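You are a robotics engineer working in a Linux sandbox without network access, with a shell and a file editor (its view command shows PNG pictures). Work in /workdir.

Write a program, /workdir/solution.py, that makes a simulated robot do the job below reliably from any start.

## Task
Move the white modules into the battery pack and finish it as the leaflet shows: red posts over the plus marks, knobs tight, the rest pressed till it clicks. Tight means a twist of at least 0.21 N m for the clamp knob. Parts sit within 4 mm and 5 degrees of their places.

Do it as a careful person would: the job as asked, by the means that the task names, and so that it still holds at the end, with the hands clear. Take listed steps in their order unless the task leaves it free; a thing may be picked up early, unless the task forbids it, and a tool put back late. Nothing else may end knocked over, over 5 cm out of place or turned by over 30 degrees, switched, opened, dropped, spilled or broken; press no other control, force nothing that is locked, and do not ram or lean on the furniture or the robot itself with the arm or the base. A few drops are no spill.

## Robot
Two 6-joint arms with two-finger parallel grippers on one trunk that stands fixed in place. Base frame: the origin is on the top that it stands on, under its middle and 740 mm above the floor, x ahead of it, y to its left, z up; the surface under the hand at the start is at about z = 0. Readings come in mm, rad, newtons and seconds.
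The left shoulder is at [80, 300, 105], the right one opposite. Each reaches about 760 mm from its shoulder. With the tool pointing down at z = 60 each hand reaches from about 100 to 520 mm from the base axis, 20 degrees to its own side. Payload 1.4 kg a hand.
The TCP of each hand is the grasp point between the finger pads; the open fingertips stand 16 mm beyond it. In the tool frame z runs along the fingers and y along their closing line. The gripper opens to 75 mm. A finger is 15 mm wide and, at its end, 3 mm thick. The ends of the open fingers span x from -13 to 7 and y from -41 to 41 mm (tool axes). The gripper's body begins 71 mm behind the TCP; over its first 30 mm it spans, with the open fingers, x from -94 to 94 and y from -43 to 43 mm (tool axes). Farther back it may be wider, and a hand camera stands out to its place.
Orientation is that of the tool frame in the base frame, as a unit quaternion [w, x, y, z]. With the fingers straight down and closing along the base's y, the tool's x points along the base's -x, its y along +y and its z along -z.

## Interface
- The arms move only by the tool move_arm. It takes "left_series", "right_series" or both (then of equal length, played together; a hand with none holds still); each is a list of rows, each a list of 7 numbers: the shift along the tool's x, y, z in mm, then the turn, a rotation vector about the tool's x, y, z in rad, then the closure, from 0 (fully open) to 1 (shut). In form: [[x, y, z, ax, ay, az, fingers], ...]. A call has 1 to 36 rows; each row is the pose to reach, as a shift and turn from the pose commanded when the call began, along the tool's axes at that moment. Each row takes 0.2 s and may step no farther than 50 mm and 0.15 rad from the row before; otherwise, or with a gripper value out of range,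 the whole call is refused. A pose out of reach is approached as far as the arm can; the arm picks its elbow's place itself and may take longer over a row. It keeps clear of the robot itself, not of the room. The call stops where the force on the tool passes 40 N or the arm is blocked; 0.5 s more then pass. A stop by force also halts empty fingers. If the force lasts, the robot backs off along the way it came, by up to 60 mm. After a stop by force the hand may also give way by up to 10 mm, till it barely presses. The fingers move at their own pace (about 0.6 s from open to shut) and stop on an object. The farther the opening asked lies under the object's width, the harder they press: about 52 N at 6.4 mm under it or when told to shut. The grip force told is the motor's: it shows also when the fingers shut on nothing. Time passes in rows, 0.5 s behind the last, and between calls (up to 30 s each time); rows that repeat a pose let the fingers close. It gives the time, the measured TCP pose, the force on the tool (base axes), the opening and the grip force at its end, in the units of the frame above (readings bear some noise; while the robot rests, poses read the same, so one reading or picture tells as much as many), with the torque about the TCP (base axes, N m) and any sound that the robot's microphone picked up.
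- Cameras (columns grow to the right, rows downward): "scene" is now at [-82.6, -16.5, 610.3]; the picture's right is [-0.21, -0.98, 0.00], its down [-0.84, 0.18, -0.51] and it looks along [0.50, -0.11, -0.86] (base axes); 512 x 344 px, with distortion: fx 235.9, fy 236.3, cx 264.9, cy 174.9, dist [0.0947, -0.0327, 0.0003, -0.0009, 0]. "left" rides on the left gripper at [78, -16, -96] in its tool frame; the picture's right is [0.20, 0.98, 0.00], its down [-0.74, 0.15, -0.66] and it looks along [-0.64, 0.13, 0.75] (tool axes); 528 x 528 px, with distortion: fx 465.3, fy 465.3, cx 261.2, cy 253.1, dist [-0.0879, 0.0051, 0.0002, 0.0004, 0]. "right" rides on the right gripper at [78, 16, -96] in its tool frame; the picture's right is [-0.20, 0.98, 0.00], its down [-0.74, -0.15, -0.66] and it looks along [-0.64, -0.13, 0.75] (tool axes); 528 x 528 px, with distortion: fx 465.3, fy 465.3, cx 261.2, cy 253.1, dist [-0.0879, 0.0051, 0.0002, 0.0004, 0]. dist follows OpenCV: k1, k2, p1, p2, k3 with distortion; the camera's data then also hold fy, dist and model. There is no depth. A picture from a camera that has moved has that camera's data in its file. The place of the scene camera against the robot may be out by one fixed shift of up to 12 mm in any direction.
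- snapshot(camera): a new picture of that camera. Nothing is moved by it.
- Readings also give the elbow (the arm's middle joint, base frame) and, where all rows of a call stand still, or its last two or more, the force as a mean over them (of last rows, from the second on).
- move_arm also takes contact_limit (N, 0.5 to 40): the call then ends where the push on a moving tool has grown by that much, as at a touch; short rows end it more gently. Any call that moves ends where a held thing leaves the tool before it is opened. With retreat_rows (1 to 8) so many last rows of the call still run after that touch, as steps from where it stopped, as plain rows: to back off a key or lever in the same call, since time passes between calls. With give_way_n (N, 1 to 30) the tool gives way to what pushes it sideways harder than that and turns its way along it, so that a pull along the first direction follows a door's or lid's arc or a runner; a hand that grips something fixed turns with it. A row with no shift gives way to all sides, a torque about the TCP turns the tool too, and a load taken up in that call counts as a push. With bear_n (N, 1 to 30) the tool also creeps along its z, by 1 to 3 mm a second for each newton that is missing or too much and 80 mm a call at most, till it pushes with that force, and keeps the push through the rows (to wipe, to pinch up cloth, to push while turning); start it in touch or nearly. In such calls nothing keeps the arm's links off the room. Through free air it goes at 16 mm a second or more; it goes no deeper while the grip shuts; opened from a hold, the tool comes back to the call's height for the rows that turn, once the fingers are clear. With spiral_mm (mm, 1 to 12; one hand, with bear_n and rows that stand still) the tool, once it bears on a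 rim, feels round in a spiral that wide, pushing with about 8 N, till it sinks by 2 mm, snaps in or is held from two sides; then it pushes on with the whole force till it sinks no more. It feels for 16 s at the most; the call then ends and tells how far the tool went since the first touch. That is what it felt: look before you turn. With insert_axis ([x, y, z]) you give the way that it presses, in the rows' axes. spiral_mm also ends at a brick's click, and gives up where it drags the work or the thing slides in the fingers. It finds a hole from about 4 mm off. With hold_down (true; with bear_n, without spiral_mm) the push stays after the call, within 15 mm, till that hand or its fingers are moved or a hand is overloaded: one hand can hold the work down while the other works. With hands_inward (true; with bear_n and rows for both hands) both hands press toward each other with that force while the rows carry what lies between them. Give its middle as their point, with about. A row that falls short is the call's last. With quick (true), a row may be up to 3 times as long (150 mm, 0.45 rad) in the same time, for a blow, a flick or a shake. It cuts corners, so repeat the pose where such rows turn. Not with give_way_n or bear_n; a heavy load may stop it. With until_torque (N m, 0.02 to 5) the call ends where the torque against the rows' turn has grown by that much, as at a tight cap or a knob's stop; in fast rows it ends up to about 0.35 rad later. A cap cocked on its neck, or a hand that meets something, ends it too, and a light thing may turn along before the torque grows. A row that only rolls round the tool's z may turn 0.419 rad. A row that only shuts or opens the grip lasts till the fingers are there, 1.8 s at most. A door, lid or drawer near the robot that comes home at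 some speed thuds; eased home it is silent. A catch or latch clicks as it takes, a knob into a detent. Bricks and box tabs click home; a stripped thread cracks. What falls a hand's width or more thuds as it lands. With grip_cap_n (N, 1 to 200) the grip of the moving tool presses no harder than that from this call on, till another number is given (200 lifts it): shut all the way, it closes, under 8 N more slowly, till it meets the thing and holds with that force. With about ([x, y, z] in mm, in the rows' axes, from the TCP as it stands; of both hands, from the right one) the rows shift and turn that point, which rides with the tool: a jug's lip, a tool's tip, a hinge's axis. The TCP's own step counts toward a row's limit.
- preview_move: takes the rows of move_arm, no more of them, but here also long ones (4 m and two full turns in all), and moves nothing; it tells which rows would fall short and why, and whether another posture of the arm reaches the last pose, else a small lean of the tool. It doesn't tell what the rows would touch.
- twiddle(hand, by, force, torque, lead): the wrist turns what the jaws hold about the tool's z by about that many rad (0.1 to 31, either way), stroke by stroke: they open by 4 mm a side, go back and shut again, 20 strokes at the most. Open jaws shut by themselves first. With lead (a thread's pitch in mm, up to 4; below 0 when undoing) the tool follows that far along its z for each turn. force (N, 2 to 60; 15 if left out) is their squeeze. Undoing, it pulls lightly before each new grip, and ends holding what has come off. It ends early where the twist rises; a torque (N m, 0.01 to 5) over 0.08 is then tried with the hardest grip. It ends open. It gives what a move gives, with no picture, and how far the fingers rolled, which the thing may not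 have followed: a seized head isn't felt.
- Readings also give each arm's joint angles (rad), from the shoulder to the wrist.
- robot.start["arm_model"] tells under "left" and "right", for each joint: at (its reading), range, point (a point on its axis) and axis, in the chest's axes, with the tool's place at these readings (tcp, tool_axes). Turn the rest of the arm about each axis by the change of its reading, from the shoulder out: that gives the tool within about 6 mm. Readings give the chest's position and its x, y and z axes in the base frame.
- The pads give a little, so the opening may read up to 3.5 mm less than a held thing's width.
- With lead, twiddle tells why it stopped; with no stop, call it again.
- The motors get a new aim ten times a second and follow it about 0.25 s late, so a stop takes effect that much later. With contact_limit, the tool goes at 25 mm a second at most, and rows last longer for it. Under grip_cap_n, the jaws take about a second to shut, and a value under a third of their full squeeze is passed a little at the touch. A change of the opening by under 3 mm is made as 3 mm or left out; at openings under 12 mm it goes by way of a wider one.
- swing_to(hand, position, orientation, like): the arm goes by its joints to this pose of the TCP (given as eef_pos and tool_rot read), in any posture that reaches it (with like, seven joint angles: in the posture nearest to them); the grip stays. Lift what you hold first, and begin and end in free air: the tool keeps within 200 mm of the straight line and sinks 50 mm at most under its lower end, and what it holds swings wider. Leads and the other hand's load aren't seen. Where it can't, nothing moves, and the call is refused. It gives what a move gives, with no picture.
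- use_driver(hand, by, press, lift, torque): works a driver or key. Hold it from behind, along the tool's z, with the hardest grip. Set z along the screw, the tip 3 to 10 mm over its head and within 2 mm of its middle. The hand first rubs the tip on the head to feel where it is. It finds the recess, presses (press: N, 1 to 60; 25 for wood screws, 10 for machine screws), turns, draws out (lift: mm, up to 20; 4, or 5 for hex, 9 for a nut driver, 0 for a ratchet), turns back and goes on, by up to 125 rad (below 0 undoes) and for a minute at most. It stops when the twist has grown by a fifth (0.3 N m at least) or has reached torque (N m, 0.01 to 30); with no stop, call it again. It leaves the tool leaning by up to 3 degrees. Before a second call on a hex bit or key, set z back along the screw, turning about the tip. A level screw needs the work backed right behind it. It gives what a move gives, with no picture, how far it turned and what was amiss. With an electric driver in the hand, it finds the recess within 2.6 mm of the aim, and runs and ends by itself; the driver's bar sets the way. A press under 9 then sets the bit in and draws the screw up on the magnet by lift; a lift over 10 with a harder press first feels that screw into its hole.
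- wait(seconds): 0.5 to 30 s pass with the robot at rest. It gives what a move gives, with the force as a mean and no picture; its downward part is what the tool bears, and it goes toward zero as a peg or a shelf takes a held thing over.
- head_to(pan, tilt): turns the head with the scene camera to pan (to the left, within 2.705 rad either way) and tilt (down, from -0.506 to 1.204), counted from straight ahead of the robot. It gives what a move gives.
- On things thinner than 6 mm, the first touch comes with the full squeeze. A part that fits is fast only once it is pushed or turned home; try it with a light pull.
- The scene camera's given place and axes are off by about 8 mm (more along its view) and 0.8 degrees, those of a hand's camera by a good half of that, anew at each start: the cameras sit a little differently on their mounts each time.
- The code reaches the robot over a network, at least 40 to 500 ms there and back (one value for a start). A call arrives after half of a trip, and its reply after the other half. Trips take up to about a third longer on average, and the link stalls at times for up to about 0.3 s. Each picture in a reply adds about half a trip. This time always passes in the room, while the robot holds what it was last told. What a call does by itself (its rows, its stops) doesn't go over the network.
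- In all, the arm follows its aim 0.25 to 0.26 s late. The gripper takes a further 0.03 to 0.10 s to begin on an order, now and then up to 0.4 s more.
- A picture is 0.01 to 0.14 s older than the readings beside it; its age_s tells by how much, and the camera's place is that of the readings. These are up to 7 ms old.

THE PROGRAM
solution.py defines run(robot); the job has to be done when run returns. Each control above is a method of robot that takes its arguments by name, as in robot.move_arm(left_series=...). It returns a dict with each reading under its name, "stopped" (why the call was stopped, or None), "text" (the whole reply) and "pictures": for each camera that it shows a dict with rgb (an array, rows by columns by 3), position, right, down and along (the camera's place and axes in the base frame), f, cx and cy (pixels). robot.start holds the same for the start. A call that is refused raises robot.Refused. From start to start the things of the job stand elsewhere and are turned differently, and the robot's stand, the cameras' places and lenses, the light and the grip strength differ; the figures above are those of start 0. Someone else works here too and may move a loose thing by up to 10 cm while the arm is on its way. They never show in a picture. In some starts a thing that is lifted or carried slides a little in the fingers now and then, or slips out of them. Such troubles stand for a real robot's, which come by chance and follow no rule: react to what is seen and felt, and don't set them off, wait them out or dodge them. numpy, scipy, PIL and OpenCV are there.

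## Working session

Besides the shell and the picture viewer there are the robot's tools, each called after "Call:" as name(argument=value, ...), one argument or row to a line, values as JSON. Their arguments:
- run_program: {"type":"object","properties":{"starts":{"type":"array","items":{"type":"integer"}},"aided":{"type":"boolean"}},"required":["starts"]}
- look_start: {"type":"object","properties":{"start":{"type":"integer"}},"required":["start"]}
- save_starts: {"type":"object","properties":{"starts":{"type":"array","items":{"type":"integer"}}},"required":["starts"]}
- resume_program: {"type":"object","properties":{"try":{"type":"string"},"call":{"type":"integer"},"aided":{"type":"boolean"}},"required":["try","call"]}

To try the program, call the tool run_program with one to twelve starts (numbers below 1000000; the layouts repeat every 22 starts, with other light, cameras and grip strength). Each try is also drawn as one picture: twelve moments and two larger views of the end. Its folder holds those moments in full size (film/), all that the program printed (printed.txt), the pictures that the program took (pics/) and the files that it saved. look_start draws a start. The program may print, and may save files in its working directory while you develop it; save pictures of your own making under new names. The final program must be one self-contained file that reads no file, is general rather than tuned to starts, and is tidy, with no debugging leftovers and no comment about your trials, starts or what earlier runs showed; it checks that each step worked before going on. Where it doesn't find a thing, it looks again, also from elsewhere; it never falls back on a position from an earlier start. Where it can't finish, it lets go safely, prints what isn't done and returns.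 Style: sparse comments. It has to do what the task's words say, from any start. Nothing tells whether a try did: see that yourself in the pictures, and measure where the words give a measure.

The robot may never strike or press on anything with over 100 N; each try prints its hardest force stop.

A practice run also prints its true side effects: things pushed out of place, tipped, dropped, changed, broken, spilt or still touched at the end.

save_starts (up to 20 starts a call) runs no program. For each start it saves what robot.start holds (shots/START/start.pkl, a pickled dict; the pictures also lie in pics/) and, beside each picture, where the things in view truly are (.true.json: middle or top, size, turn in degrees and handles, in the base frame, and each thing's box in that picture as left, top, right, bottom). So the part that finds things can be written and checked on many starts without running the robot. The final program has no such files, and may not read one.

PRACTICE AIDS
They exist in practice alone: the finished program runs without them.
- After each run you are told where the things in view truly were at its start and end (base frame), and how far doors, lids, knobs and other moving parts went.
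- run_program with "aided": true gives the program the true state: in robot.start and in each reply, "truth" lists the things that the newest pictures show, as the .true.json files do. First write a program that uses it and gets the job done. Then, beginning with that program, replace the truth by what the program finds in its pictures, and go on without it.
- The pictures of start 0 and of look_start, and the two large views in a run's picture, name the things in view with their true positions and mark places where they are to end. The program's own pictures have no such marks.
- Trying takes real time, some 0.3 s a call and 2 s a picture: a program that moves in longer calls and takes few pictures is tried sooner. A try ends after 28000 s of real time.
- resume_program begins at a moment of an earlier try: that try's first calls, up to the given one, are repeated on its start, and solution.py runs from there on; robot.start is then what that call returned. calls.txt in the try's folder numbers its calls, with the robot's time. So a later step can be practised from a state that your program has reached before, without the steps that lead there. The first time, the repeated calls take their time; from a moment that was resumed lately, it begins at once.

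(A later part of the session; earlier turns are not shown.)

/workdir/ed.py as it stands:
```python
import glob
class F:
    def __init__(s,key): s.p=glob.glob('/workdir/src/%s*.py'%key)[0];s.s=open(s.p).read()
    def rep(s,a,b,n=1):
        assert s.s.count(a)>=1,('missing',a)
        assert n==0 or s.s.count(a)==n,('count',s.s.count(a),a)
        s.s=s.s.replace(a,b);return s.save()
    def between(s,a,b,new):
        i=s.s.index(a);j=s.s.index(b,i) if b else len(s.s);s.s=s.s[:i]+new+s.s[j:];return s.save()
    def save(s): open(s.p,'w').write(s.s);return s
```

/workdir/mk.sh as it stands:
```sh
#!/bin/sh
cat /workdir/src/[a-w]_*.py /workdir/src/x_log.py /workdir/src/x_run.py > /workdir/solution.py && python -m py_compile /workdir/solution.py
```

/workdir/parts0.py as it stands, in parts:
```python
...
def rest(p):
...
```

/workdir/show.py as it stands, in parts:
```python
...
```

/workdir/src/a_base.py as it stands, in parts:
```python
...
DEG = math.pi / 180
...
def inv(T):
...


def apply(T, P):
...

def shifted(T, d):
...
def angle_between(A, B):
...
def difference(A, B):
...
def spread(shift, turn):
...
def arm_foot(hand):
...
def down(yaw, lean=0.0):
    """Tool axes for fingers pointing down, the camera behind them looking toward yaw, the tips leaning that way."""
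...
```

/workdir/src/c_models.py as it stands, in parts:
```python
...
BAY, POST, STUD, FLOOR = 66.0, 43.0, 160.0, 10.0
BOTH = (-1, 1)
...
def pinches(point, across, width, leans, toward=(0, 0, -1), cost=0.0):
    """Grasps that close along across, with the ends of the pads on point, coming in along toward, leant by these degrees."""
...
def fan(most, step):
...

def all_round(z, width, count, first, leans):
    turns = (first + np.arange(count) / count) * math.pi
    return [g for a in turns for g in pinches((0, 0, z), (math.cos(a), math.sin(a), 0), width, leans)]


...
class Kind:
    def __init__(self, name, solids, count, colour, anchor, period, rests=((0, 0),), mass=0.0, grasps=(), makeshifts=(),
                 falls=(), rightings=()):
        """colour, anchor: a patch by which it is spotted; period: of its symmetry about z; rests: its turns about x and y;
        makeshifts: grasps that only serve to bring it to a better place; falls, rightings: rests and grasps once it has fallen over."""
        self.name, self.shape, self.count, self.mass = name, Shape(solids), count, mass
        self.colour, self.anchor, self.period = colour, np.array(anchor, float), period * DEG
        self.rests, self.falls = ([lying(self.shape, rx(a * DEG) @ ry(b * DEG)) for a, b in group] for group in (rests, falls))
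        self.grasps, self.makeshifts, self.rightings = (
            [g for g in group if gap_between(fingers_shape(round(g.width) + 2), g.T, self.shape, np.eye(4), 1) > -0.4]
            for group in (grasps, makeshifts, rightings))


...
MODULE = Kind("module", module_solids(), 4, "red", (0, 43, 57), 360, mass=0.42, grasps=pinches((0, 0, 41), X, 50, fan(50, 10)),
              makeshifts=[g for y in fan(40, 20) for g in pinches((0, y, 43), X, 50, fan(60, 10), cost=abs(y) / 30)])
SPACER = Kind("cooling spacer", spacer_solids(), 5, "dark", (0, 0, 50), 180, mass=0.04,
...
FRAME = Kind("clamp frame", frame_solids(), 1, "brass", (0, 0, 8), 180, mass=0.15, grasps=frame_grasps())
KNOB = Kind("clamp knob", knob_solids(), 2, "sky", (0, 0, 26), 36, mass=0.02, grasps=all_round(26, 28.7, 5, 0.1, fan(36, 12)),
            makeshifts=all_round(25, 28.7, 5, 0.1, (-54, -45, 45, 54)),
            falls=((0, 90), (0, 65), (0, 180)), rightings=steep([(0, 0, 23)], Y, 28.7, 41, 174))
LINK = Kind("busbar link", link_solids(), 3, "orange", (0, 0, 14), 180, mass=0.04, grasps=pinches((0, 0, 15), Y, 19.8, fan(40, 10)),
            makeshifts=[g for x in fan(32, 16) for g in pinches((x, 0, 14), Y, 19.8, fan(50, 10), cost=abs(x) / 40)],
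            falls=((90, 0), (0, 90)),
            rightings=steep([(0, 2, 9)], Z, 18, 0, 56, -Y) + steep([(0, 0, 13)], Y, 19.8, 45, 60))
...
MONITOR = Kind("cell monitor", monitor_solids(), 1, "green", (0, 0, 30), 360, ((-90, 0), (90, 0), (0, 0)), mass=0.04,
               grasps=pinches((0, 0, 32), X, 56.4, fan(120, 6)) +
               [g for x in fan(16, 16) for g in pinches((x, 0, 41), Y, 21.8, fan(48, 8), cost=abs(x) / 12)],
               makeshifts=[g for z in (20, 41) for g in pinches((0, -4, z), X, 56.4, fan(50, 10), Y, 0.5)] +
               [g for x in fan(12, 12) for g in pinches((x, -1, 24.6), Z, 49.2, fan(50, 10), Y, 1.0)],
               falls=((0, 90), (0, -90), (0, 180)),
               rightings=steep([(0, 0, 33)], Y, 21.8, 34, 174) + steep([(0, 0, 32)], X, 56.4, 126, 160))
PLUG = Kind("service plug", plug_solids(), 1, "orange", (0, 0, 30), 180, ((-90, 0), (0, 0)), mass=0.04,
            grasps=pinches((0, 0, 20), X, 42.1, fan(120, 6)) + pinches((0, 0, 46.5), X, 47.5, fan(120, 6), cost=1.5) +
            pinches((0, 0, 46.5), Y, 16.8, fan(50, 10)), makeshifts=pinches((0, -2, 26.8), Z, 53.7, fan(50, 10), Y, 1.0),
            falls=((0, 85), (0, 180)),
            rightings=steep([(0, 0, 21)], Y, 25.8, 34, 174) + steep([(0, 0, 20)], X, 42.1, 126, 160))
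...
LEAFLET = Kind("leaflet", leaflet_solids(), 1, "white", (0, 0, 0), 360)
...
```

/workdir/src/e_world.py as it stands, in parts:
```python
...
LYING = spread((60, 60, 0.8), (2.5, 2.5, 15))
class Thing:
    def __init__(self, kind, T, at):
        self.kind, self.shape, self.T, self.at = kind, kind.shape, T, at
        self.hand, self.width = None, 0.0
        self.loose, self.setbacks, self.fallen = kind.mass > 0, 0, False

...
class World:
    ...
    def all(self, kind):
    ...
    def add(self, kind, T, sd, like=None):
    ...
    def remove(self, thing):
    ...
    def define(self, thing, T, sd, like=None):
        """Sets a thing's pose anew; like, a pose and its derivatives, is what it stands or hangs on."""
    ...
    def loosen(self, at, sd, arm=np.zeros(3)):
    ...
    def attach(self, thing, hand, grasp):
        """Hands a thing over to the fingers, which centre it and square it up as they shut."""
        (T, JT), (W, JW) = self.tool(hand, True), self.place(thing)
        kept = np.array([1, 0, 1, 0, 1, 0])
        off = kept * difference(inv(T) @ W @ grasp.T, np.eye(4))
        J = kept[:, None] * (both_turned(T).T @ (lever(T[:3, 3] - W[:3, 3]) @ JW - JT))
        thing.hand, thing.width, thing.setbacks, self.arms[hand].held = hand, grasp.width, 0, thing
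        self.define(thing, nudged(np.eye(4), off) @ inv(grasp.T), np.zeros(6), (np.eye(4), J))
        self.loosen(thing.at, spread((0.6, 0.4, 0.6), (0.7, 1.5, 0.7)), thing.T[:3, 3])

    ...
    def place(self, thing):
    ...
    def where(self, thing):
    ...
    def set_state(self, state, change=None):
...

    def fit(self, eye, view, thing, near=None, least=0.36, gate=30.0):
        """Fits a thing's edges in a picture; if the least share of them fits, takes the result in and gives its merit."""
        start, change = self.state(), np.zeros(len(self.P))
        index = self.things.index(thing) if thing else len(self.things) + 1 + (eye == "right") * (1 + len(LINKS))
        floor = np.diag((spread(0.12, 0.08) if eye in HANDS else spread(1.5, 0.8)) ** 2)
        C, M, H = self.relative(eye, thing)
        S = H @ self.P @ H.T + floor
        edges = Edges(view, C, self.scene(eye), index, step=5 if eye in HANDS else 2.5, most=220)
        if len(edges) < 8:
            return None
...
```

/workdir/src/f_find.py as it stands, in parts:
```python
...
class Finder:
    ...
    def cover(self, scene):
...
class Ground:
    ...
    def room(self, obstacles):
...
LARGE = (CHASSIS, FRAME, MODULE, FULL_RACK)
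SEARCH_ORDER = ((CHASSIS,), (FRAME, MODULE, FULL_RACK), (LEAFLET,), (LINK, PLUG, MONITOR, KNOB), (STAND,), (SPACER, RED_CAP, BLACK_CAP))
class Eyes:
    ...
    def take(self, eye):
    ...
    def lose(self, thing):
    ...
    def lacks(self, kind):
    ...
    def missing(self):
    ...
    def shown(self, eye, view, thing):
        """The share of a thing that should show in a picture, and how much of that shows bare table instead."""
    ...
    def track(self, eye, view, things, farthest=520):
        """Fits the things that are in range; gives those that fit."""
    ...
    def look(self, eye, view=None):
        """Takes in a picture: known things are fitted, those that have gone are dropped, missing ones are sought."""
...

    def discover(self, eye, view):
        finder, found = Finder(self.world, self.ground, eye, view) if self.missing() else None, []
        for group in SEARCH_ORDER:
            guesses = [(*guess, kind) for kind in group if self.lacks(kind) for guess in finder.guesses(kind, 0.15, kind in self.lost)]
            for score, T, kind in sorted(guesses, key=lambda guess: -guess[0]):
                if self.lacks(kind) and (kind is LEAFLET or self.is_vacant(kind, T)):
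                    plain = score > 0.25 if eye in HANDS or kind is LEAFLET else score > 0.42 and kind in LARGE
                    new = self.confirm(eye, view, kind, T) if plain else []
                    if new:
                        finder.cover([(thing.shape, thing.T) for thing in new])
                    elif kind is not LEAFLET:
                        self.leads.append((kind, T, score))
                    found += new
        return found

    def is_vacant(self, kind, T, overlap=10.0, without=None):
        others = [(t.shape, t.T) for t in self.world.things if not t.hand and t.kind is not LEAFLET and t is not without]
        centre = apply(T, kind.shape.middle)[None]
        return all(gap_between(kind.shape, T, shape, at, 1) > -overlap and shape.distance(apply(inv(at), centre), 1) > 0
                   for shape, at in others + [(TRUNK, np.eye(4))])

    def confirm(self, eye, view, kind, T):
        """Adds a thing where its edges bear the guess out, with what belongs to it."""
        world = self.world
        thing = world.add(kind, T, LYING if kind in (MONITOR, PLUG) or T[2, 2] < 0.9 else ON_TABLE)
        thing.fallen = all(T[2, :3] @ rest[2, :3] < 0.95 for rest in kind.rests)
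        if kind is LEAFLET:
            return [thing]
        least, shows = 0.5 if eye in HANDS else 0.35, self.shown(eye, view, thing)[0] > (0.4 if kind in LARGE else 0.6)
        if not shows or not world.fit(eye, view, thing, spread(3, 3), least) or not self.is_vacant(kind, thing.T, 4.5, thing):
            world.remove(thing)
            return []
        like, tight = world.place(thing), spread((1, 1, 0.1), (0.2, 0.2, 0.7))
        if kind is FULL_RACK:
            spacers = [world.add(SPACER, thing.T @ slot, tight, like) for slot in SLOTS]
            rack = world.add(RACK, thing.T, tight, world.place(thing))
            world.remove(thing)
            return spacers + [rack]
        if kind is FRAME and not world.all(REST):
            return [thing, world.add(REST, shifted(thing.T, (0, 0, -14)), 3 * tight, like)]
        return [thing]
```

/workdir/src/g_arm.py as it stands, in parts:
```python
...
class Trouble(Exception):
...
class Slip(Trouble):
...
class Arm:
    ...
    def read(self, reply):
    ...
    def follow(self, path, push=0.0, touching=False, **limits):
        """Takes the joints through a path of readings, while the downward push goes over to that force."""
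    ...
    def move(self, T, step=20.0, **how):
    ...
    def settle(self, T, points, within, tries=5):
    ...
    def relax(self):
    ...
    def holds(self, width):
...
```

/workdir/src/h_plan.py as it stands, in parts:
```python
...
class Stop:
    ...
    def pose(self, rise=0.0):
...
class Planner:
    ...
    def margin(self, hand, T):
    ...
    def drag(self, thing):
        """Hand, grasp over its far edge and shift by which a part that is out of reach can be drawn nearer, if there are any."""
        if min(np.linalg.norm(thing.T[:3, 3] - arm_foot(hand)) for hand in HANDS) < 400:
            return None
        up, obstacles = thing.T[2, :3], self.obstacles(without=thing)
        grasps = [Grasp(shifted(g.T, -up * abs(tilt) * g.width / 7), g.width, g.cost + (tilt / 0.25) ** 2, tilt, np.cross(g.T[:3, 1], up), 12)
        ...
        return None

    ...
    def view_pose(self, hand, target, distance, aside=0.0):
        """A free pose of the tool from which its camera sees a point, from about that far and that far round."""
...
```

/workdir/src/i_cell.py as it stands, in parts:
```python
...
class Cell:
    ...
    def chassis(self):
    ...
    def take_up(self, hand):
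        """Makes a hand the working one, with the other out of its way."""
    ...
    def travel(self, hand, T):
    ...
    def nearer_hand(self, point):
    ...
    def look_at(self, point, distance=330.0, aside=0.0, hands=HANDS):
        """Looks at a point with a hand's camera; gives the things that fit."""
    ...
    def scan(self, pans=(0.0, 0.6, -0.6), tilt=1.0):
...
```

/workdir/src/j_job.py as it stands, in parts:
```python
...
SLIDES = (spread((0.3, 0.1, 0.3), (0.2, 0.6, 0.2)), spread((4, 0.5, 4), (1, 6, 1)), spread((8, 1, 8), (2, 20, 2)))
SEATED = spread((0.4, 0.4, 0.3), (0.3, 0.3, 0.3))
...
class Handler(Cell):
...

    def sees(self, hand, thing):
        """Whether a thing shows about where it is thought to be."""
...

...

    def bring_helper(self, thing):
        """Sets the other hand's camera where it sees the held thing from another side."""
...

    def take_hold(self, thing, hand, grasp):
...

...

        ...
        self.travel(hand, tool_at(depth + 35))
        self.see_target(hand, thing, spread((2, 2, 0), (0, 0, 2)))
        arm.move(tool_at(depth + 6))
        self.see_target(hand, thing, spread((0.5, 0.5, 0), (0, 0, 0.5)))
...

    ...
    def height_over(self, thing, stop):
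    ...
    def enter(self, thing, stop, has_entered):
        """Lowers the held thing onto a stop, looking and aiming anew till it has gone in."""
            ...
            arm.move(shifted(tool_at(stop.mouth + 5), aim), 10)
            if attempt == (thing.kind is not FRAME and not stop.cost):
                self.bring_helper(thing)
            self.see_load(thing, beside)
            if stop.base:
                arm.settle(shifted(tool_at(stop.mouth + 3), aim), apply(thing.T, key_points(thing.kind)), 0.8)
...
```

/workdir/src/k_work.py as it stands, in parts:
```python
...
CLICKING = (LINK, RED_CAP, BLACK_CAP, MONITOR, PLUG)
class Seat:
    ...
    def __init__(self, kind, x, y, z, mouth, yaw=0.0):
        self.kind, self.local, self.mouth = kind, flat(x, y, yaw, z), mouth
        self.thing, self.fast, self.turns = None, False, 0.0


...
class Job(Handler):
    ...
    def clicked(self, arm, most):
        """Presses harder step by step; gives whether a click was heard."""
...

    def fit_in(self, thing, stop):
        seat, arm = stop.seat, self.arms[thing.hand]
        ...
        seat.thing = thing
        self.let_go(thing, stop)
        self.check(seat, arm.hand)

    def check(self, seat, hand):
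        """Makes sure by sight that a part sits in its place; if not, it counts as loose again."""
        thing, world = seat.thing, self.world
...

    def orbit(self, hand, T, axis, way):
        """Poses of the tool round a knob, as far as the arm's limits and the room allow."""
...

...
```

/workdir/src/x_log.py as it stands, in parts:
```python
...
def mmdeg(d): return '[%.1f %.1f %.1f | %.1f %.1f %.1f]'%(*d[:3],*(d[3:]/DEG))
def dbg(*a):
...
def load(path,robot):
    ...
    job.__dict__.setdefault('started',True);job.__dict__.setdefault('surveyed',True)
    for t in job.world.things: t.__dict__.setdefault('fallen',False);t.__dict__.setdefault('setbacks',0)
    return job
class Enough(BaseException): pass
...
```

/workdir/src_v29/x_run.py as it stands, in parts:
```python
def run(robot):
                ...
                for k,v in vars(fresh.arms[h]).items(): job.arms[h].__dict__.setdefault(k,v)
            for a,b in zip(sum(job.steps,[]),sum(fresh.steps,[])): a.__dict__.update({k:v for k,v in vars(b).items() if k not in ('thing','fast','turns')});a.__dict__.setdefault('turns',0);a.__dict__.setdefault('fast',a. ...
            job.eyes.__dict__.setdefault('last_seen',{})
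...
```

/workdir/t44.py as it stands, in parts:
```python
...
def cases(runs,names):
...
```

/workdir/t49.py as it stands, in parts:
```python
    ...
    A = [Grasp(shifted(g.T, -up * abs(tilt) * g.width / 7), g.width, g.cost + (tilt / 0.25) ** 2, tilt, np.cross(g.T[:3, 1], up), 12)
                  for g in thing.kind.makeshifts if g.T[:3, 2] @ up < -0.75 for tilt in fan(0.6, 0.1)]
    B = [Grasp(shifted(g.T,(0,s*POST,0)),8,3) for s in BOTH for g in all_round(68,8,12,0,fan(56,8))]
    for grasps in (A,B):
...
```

```bash
cd /workdir && cat > e2.py <<'EOF'
from ed import F
e=F('e')
e.rep('''    def fit(self, eye, view, thing, near=None, least=0.36, gate=30.0):
        """Fits a thing's edges in a picture; if the least share of them fits, takes the result in and gives its merit."""''','''    def best_fit(self, eye, view, thing, doubts, arm):
        """Fits a thing under ever wider doubts, of which a wider one has to do clearly better; gives whether it fits."""
        state, P = self.state(), self.P
        best = (0.2, state, P)
        for level, doubt in enumerate(doubts):
            self.set_state(state)
            self.P = P.copy()
            self.loosen(thing.at, doubt, arm)
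            merit = (self.fit(eye, view, thing, least=0.27, gate=45) or 0) - 0.11 * level
            best = max(best, (merit, self.state(), self.P), key=lambda option: option[0])
            if best[0] > 0.66 - 0.22 * level:
                break
        self.set_state(best[1])
        self.P = best[2]
        self.last_merit = best[0] #dbg
        return best[2] is not P

    def fit(self, eye, view, thing, near=None, least=0.36, gate=30.0):
        """Fits a thing's edges in a picture; if the least share of them fits, takes the result in and gives its merit."""''')
e.rep('''self.loose, self.setbacks, self.fallen = kind.mass > 0, 0, False''','''self.loose, self.fallen, self.setbacks, self.unseen = kind.mass > 0, False, 0, 0''')
e.rep('''        thing.hand, thing.width, thing.setbacks, self.arms[hand].held = hand, grasp.width, 0, thing
''','''        thing.hand, thing.width, self.arms[hand].held = hand, grasp.width, thing
        thing.setbacks = thing.unseen = 0
''')
f=F('f')
f.between('''    def discover(self, eye, view):''','''    def is_vacant(''','''    def rating(self, eye, view, score, T, kind):
        """How likely a guess is: by its colours, from near by also by its edges, and less so if it has the part fallen over."""
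        world, merit = self.world, 0.0
        if eye in HANDS and score > 0.25 and kind.falls:
            thing = world.add(kind, T, LYING)
            state, P = world.state(), world.P.copy()
            merit = world.fit(eye, view, thing, spread(3, 3), 0.2) or 0.0
            world.set_state(state)
            world.P = P
            world.remove(thing)
        return score + 1.3 * merit - 0.12 * kind.has_fallen(T)

    def discover(self, eye, view):
        finder, found = Finder(self.world, self.ground, eye, view) if self.missing() else None, []
        for group in SEARCH_ORDER:
            guesses = [(*guess, kind) for kind in group if self.lacks(kind) for guess in finder.guesses(kind, 0.15, kind in self.lost)]
            for score, T, kind in sorted(guesses, key=lambda guess: -self.rating(eye, view, *guess)):
                if self.lacks(kind) and (kind is LEAFLET or self.is_vacant(kind, T)):
                    plain = score > 0.25 if eye in HANDS or kind is LEAFLET else score > 0.42 and kind in LARGE
                    new = self.confirm(eye, view, kind, T) if plain else []
                    if new:
                        finder.cover([(thing.shape, thing.T) for thing in new])
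                    elif kind is not LEAFLET:
                        self.leads.append((kind, T, score))
                    found += new
        return found

''')
f.rep('''        thing.fallen = all(T[2, :3] @ rest[2, :3] < 0.95 for rest in kind.rests)
''','''        thing.fallen = kind.has_fallen(T)
''').rep('''        least, shows = 0.5 if eye in HANDS else 0.35, self.shown(eye, view, thing)[0] > (0.4 if kind in LARGE else 0.6)
''','''        least = (0.5 if eye in HANDS else 0.35) + 0.03 * thing.fallen
        shows = self.shown(eye, view, thing)[0] > (0.4 if kind in LARGE else 0.6) + 0.15 * thing.fallen
''')
c=F('c')
c.rep('''                 falls=(), rightings=()):''','''                 falls=(), rightings=(), handles=()):''')
c.rep('''        makeshifts: grasps that only serve to bring it to a better place; falls, rightings: rests and grasps once it has fallen over."""''',
'''        makeshifts, handles: grasps that only serve to carry it or to draw it to a better place;
        falls, rightings: its rests and grasps once it has fallen over."""''')
c.rep('''        self.grasps, self.makeshifts, self.rightings = (''','''        self.grasps, self.makeshifts, self.rightings, self.handles = (''').rep('''            for group in (grasps, makeshifts, rightings))
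''','''            for group in (grasps, makeshifts, rightings, handles))

    def has_fallen(self, T):
        return all(T[2, :3] @ rest[2, :3] < 0.95 for rest in self.rests)
''')
c.rep('''def all_round(z, width, count, first, leans):''','''def all_round(z, width, count, first, leans, y=0.0, cost=0.0):''').rep('''pinches((0, 0, z), (math.cos(a), math.sin(a), 0), width, leans)]''','''pinches((0, y, z), (math.cos(a), math.sin(a), 0), width, leans, cost=cost)]''')
c.rep('''pinches((0, y, 43), X, 50, fan(60, 10), cost=abs(y) / 30)])''','''pinches((0, y, 43), X, 50, fan(60, 10), cost=abs(y) / 30)],
              handles=[g for s in BOTH for g in all_round(68.5, 8, 12, 0, (-56, -48, -40, 40, 48, 56), s * POST, 3.0)])''')
c.rep('''((-90, 0), (0, 0)), mass=0.04,
            grasps=pinches((0, 0, 20), X''','''((-95, 0), (0, 0)), mass=0.04,
            grasps=pinches((0, 0, 20), X''') if 0 else None
h=F('h')
h.rep('''"""Hand, grasp over its far edge and shift by which''','''"""Hand, grasp (over its far edge or by a handle) and shift by which''') if 0 else None
h.rep('''"""Hand, grasp over its far edge and shift by which a part that is out of reach can be drawn nearer, if there are any."""''','''"""Hand, grasp and shift by which a part that is out of reach can be drawn nearer, by its far edge or a handle."""''')
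h.rep('''for tilt in fan(0.6, 0.1)]
''','''for tilt in fan(0.6, 0.1)] + thing.kind.handles
''')
j=F('j')
j.between('''    def sees(self, hand, thing):''','''    def bring_helper(''','''    def sees(self, hand, thing, view):
        """Whether a thing shows about where it is thought to be; it may have tipped or not have gone all the way in."""
        self.eyes.look(hand, view)
        doubt = spread((4, 4, 2), (6, 6, 4) if thing.kind in (MONITOR, PLUG) or thing.fallen else (1.5, 1.5, 4))
        was = thing.T #dbg
        seen = thing in self.world.things and \\
            self.world.best_fit(hand, view, thing, (0 * doubt, doubt), -thing.T[:3, :3] @ thing.shape.middle)
        if not seen or self.world.last_merit < 0.4 or angle_between(was, thing.T) > 3 * DEG or np.linalg.norm((was - thing.T)[:3, 3]) > 2.5: dbg('sees', seen, seen and '%.2f' % self.world.last_merit, mmdeg(difference(thing.T, was))) #dbg
        return seen

    def see_target(self, hand, thing, sd, surely=True):
        self.world.loosen(thing.at, sd)
        view = self.eyes.take(hand)
        if not self.sees(hand, thing, view) and (surely or thing not in self.world.things or self.eyes.shown(hand, view, thing)[0] > 0.4):
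            self.eyes.lose(thing)
            raise Trouble(f"the {thing} is not where it was")

    def see_load(self, thing, others=()):
        """Fits the held thing, which may have slid, and the things that it is to meet; gives those of them that fit."""
        hand, helper = thing.hand, self.arms[thing.hand].other.hand
        if not self.arms[hand].holds(thing.width):
            raise Slip(f"the {thing} has slipped")
        view = self.eyes.take(hand)
        was = thing.T #dbg
        seen = self.world.best_fit(hand, view, thing, SLIDES, thing.T[:3, 3])
        if self.world.last_merit < 0.4 or np.linalg.norm(apply(thing.T, thing.shape.middle) - apply(was, thing.shape.middle)) > 2.5 or angle_between(was, thing.T) > 3 * DEG: dbg('load %.2f' % self.world.last_merit, mmdeg(difference(thing.T, was))) #dbg
        fitted = self.eyes.track(hand, view, others)
        if helper not in self.parked:
            was = inv(self.chassis.T) @ self.world.where(thing) #dbg
            view = self.eyes.take(helper)
            self.eyes.track(helper, view, others)
            seen |= self.world.best_fit(helper, view, thing, SLIDES, thing.T[:3, 3])
            dbg('helper %.2f' % self.world.last_merit, mmdeg(difference(inv(self.chassis.T) @ self.world.where(thing), was))) #dbg
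        thing.unseen = 0 if seen else thing.unseen + 1
        return fitted

''')
j.rep('''spread((2, 2, 0), (0, 0, 2)))
        arm.move''','''spread((2, 2, 0), (0, 0, 2)), surely=False)
        arm.move''')
j.rep('''            if attempt == (thing.kind is not FRAME and not stop.cost):
                self.bring_helper(thing)
            self.see_load(thing, beside)
''','''            if attempt == (0 if thing.kind is FRAME or stop.cost or thing.kind is PLUG and stop.base or thing.unseen else 1):
                self.bring_helper(thing)
            self.see_load(thing, beside)
            if stop.base and thing.unseen > 2:
                raise Trouble(f"the {thing} does not hang as it should")
''')
j.rep('''        self.let_go(thing, stop)

    def let_go(''','''        self.let_go(thing, stop)
        if thing.unseen:
            self.eyes.lose(thing)

    def let_go(''')
k=F('k')
k.rep('''        self.thing, self.fast, self.turns = None, False, 0.0
''','''        self.thing, self.meant, self.fast, self.turns = None, None, False, 0.0
''')
k.between('''    def fit_in(self, thing, stop):''','''    def orbit(''','''    def pushed_in(self, thing, stop):
        """Presses a part that has found its way in; the plug sticks so early that only pressing tells."""
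        seat, arm, inside = stop.seat, self.arms[thing.hand], min(stop.mouth - 3, 8)
        if self.height_over(thing, stop) > (stop.mouth - 0.5 if seat.kind is PLUG else inside):
            return False
        seat.fast = self.clicked(arm, 28 if seat.kind in CLICKING else 8) or seat.kind not in CLICKING
        if not seat.fast:
            arm.follow([arm.posture.q], push=3)
        return seat.fast or self.height_over(thing, stop) < inside

    def fit_in(self, thing, stop):
        seat, hand = stop.seat, thing.hand
        self.enter(thing, stop, functools.partial(self.start_thread if seat.kind is KNOB else self.pushed_in, thing, stop))
        seat.thing, seat.meant = thing, inv(self.chassis.T) @ stop.pose()
        self.let_go(thing, stop)
        self.check(seat, hand)

    def sits(self, seat):
        """Whether a part is in its place or, if it has yet to click, at least stuck in it."""
        off, slack = difference(inv(self.chassis.T) @ seat.thing.T, seat.meant), seat.kind in CLICKING and not seat.fast
        dbg('sits', mmdeg(off)) #dbg
        return np.linalg.norm(off[:3]) < 3.5 + 5 * slack and np.linalg.norm(off[3:5]) < (4 + 18 * slack) * DEG

    def check(self, seat, hand):
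        """Makes sure by sight that a part sits in its place; if not, it counts as loose again."""
        thing = seat.thing
        if self.sees(hand, thing, self.eyes.take(hand)) and self.sits(seat):
            return
        dbg('NOT SEEN SEATED') #dbg
        seen = False
        for aside in (0.6, -0.6):
            self.world.loosen(thing.at, spread(2, 3))
            if thing in self.look_at(thing.T[:3, 3], 240, aside):
                seen = True
                if self.sits(seat):
                    return
        if not seen:
            self.eyes.lose(thing)
        self.unseat(seat)

    @staticmethod
    def unseat(seat):
        seat.thing.loose = True
        seat.thing, seat.fast, seat.turns = None, False, 0.0
        raise Trouble(f"the {seat.kind.name} does not sit in its place")

    def press_home(self, seat):
        """Presses a part from above with the shut fingers till it clicks."""
        thing, heard, proud = seat.thing, False, []
        obstacles = self.planner.obstacles(without=thing)
        for x in (0, -22, 22) if seat.kind is LINK else (0, 0):
            top = (x, 0, thing.shape.high[2])
            tools = [pose(apply(thing.T, top), down(yaw, lean)) @ pose((0, 0, -16))
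                     for lean in (0, 0.2, -0.2, 0.45, -0.45) for yaw in np.arange(12) * math.pi / 6]
            options = [(min(self.planner.margin(hand, shifted(T, (0, 0, 20))), 0.3) + T[2, 2] ** 2 - 0.1 * (hand in self.parked), hand, T)
                       for hand in HANDS for T in tools if self.planner.margin(hand, T) > 0.08 and self.planner.room(hand, T, 0, obstacles) > 3]
            if heard or not options:
                continue
            _, hand, T = max(options, key=lambda option: option[0])
            arm = self.take_up(hand)
            arm.closure, arm.push_at = 1.0, np.array([0, 0, 16])
            self.travel(hand, shifted(T, (0, 0, 25)))
            self.sees(hand, thing, self.eyes.take(hand))
            T = shifted(T, apply(thing.T, top) - apply(T, arm.push_at))
            arm.settle(shifted(T, (0, 0, 8)), arm.push_at[None], 1.2)
            arm.sounds.clear()
            arm.move(T, 6, push=3)
            heard = self.clicked(arm, 32)
            arm.follow([arm.posture.q], push=3)
            proud.append(apply(arm.tool, arm.push_at)[2] - apply(self.chassis.T @ seat.meant, top)[2])
            dbg('proud', proud) #dbg
            arm.relax()
            arm.move(shifted(arm.tool, (0, 0, 25)), 10, touching=True)
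        if not heard and max(proud, default=9) > 2:
            self.unseat(seat)
        seat.fast = True
        self.world.define(thing, self.chassis.T @ seat.meant, SEATED, self.world.place(self.chassis))
        self.check(seat, next(hand for hand in HANDS if hand not in self.parked))

''')
F('x_log').rep('''t.__dict__.setdefault('setbacks',0)
    return job''','''t.__dict__.setdefault('setbacks',0);t.__dict__.setdefault('unseen',0)
    for s in sum(job.steps,[]): s.__dict__.setdefault('meant',inv(job.chassis.T)@s.thing.T if s.thing else None)
    return job''')
F('x_run').rep("('thing','fast','turns')","('thing','fast','turns','meant')")
EOF
python e2.py && ./mk.sh && export OMP_NUM_THREADS=1 && cat > t54.py <<'EOF'
# how often does the wide fit of sees() win, and by how much does it move things?
import sys;B=sys.argv[1:];sys.argv=['x']
exec(open('t44.py').read())
count=0
for run,n,name,eye,job,thing,view in cases(B,('see_target','check')):
    if name=='check' and thing.hand: continue
    globals()['dbg']=lambda *a:print(run[-7:],n,name,thing,*a,flush=True)
    job.sees(eye,thing,view);count+=1
print(count)
EOF
(python t54.py 032_start20 029_start3 029_start36 > /tmp/a.txt & python t54.py 032_start21 029_start24 029_start22 > /tmp/b.txt; wait); cat /tmp/a.txt /tmp/b.txt
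```

```text
start20 616 see_target busbar link sees False False [0.0 0.0 0.0 | 0.0 0.0 0.0]
start20 756 see_target service plug sees True 0.57 [0.1 -0.3 2.8 | -8.7 -5.4 -0.2]
start20 758 see_target service plug sees True 0.60 [-0.4 0.3 2.7 | -8.5 -5.0 -0.3]
_start3 386 see_target clamp knob sees True 0.36 [-12.7 0.0 1.8 | -0.3 0.8 7.6]
start36 132 see_target module sees False False [0.0 0.0 0.0 | 0.0 0.0 0.0]
start36 181 see_target cooling spacer sees True 0.35 [-0.2 1.2 0.0 | 0.4 0.0 1.8]
start36 254 check cooling spacer sees True 0.34 [-0.2 0.5 -0.2 | 0.5 0.2 -0.0]
start36 277 check cooling spacer sees True 0.27 [-0.0 0.1 -0.1 | 0.0 0.1 -0.1]
start36 327 see_target clamp frame sees True 0.36 [0.1 -0.2 -0.0 | -0.0 0.0 -0.0]
start36 332 see_target clamp frame sees True 0.38 [0.1 -0.2 -0.0 | -0.0 0.0 -0.0]
start36 337 see_target clamp frame sees True 0.39 [0.0 -0.1 -0.0 | -0.0 0.0 -0.0]
225
start21 164 check cooling spacer sees True 0.36 [-0.0 0.0 0.0 | 0.1 0.0 -0.0]
start21 186 check cooling spacer sees True 0.35 [-0.0 0.2 0.0 | 0.2 0.0 0.1]
start21 771 check service plug sees True 0.35 [2.6 -0.2 7.5 | -19.8 -1.6 -1.7]
start21 773 check service plug sees True 0.43 [0.7 -0.3 6.8 | -20.4 1.2 -0.1]
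start21 775 check service plug sees True 0.56 [2.1 -4.2 5.2 | -10.1 -5.6 -2.7]
start21 804 check service plug sees True 0.59 [-0.1 -0.1 -4.1 | -0.8 0.8 -0.1]
start24 179 see_target cooling spacer sees True 0.39 [0.2 0.8 0.0 | 1.4 -0.2 -1.1]
start24 195 check cooling spacer sees True 0.24 [-0.3 0.7 -0.6 | 0.9 -0.1 0.3]
start24 201 see_target cooling spacer sees True 0.44 [2.7 0.1 -0.6 | 0.6 -0.8 1.2]
start24 222 check cooling spacer sees True 0.22 [-0.4 0.5 -0.7 | 0.8 -0.1 0.2]
start24 723 see_target cell monitor sees False False [0.0 0.0 0.0 | 0.0 0.0 0.0]
start22 226 check cooling spacer sees True 0.30 [0.1 -1.7 -0.2 | -2.3 -0.3 1.2]
start22 733 see_target cell monitor sees True 0.59 [-2.2 -1.8 2.0 | -1.9 -1.5 0.2]
start22 833 see_target service plug sees False False [0.0 0.0 0.0 | 0.0 0.0 0.0]
242
```

```bash
cd /workdir && cat > e2.py <<'EOF'
from ed import F
i=F('i')
i.between('''    def look_at(self''','''    def scan(''','''    def bring_camera(self, point, distance=330.0, aside=0.0, hands=HANDS):
        """Sets a hand's camera where it sees a point; gives that hand, or None where there is no such view."""
        for hand in sorted(hands, key=lambda hand: hand != self.nearer_hand(point)):
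            if np.linalg.norm(point - arm_foot(hand)) < 900:
                self.take_up(hand)
                T = self.planner.view_pose(hand, point, distance, aside)
                with contextlib.suppress(NoWay):
                    if T is not None:
                        self.travel(hand, T)
                        return hand
        return None

    def look_at(self, point, distance=330.0, aside=0.0, hands=HANDS):
        hand = self.bring_camera(point, distance, aside, hands)
        return self.eyes.look(hand) if hand else []

''')
k=F('k')
k.between('''    def check(self, seat, hand):''','''    @staticmethod
    def unseat''','''    def check(self, seat, hand):
        """Looks whether a part sits in its place; a small one that shows in no picture is judged by how it went in."""
        thing, seen = seat.thing, False
        for aside in (0, 0.6, -0.6):
            if aside:
                dbg('NOT SEEN SEATED') #dbg
                self.world.loosen(thing.at, spread(1.5, 2))
                hand = self.bring_camera(thing.T[:3, 3], 240, aside)
            if hand and self.sees(hand, thing, self.eyes.take(hand)):
                seen = True
                if self.sits(seat):
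                    return
        if seen or not seat.fast or seat.kind in LARGE:
            if not seen:
                self.eyes.lose(thing)
            self.unseat(seat)

''')
k.rep('''        dbg('sits', mmdeg(off)) #dbg
''','''        if np.linalg.norm(off[:3]) > 1.8 or np.linalg.norm(off[3:5]) > 2 * DEG: dbg('sits', mmdeg(off)) #dbg
''')
EOF
python e2.py && ./mk.sh && echo '{"from":["032_start58",107],"parts":5}' > cfg.json
```

```text
(no output)
```

Call:
resume_program(
  try="032_start58",
  call=107,
)

```text
start 58: the program ran to its end; ended at 441 s after 75 calls; force stops 0; side effects: none; picture: runs/033_start58/film.png
truly, at the start (base frame, mm): pack chassis middle [334.0, 279.0, 42.0], turned -88.0 degrees; pack module middle [154.0, 597.0, 36.0], turned -27.0 degrees; pack module middle [295.0, 586.0, 36.0], turned 81.0 degrees; pack module middle [429.0, 506.0, 36.0], turned -87.0 degrees; pack module middle [639.0, 540.0, 36.0], turned -1.0 degrees; cooling spacer middle [395.0, -2.0, 47.0], turned -90.0 degrees; cooling spacer middle [395.0, -46.0, 47.0], turned -90.0 degrees; cooling spacer middle [395.0, -90.0, 47.0], turned -90.0 degrees; cooling spacer middle [396.0, -134.0, 47.0], turned -90.0 degrees; cooling spacer middle [396.0, -178.0, 47.0], turned -90.0 degrees; clamp frame middle [498.0, 269.0, 18.0], turned -85.0 degrees; clamp knob middle [222.0, -172.0, 15.0], turned 58.0 degrees; clamp knob middle [383.0, -279.0, 15.0], turned 75.0 degrees; busbar link middle [290.0, -46.0, 9.0], turned -121.0 degrees; busbar link middle [72.0, 83.0, 9.0], turned -109.0 degrees; busbar link middle [162.0, -58.0, 9.0], turned 69.0 degrees
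truly, at the end (base frame, mm): pack chassis middle [334.0, 279.0, 42.0], turned -88.0 degrees; pack module middle [354.0, 379.0, 46.0], turned -88.0 degrees; pack module middle [363.0, 181.0, 46.0], turned 93.0 degrees; pack module middle [359.0, 246.0, 46.0], turned -88.0 degrees; pack module middle [357.0, 313.0, 46.0], turned 92.0 degrees; cooling spacer middle [353.0, 411.0, 51.0], turned -88.0 degrees; cooling spacer middle [395.0, -46.0, 47.0], turned -90.0 degrees; cooling spacer middle [395.0, -90.0, 47.0], turned -90.0 degrees; cooling spacer middle [396.0, -134.0, 47.0], turned -90.0 degrees; cooling spacer middle [396.0, -178.0, 47.0], turned -90.0 degrees; clamp frame middle [498.0, 269.0, 18.0], turned -85.0 degrees; clamp knob middle [222.0, -172.0, 15.0], turned 58.0 degrees; clamp knob middle [383.0, -279.0, 15.0], turned 75.0 degrees; busbar link middle [290.0, -46.0, 9.0], turned -121.0 degrees; busbar link middle [72.0, 83.0, 9.0], turned -109.0 degrees; busbar link middle [162.0, -58.0, 9.0], turned 69.0 degrees
182 calls 122s {'move_arm': 91, 'snapshot': 20}
```

```bash
cd /workdir && cat cfg.json && cat mk.sh && wc -l src/*.py && ls runs | tail -8
```

```text
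{"from":["032_start58",107],"parts":5}
#!/bin/sh
cat /workdir/src/[a-w]_*.py /workdir/src/x_log.py /workdir/src/x_run.py > /workdir/solution.py && python -m py_compile /workdir/solution.py
   219 src/a_base.py
   169 src/b_shapes.py
   236 src/c_models.py
   192 src/d_view.py
   288 src/e_world.py
   303 src/f_find.py
   205 src/g_arm.py
   341 src/h_plan.py
   125 src/i_cell.py
   227 src/j_job.py
   296 src/k_work.py
    54 src/x_log.py
    20 src/x_run.py
  2675 total
030_start0
031_start41
032_start20
032_start21
032_start44
032_start58
033_start58
x027_start39
```

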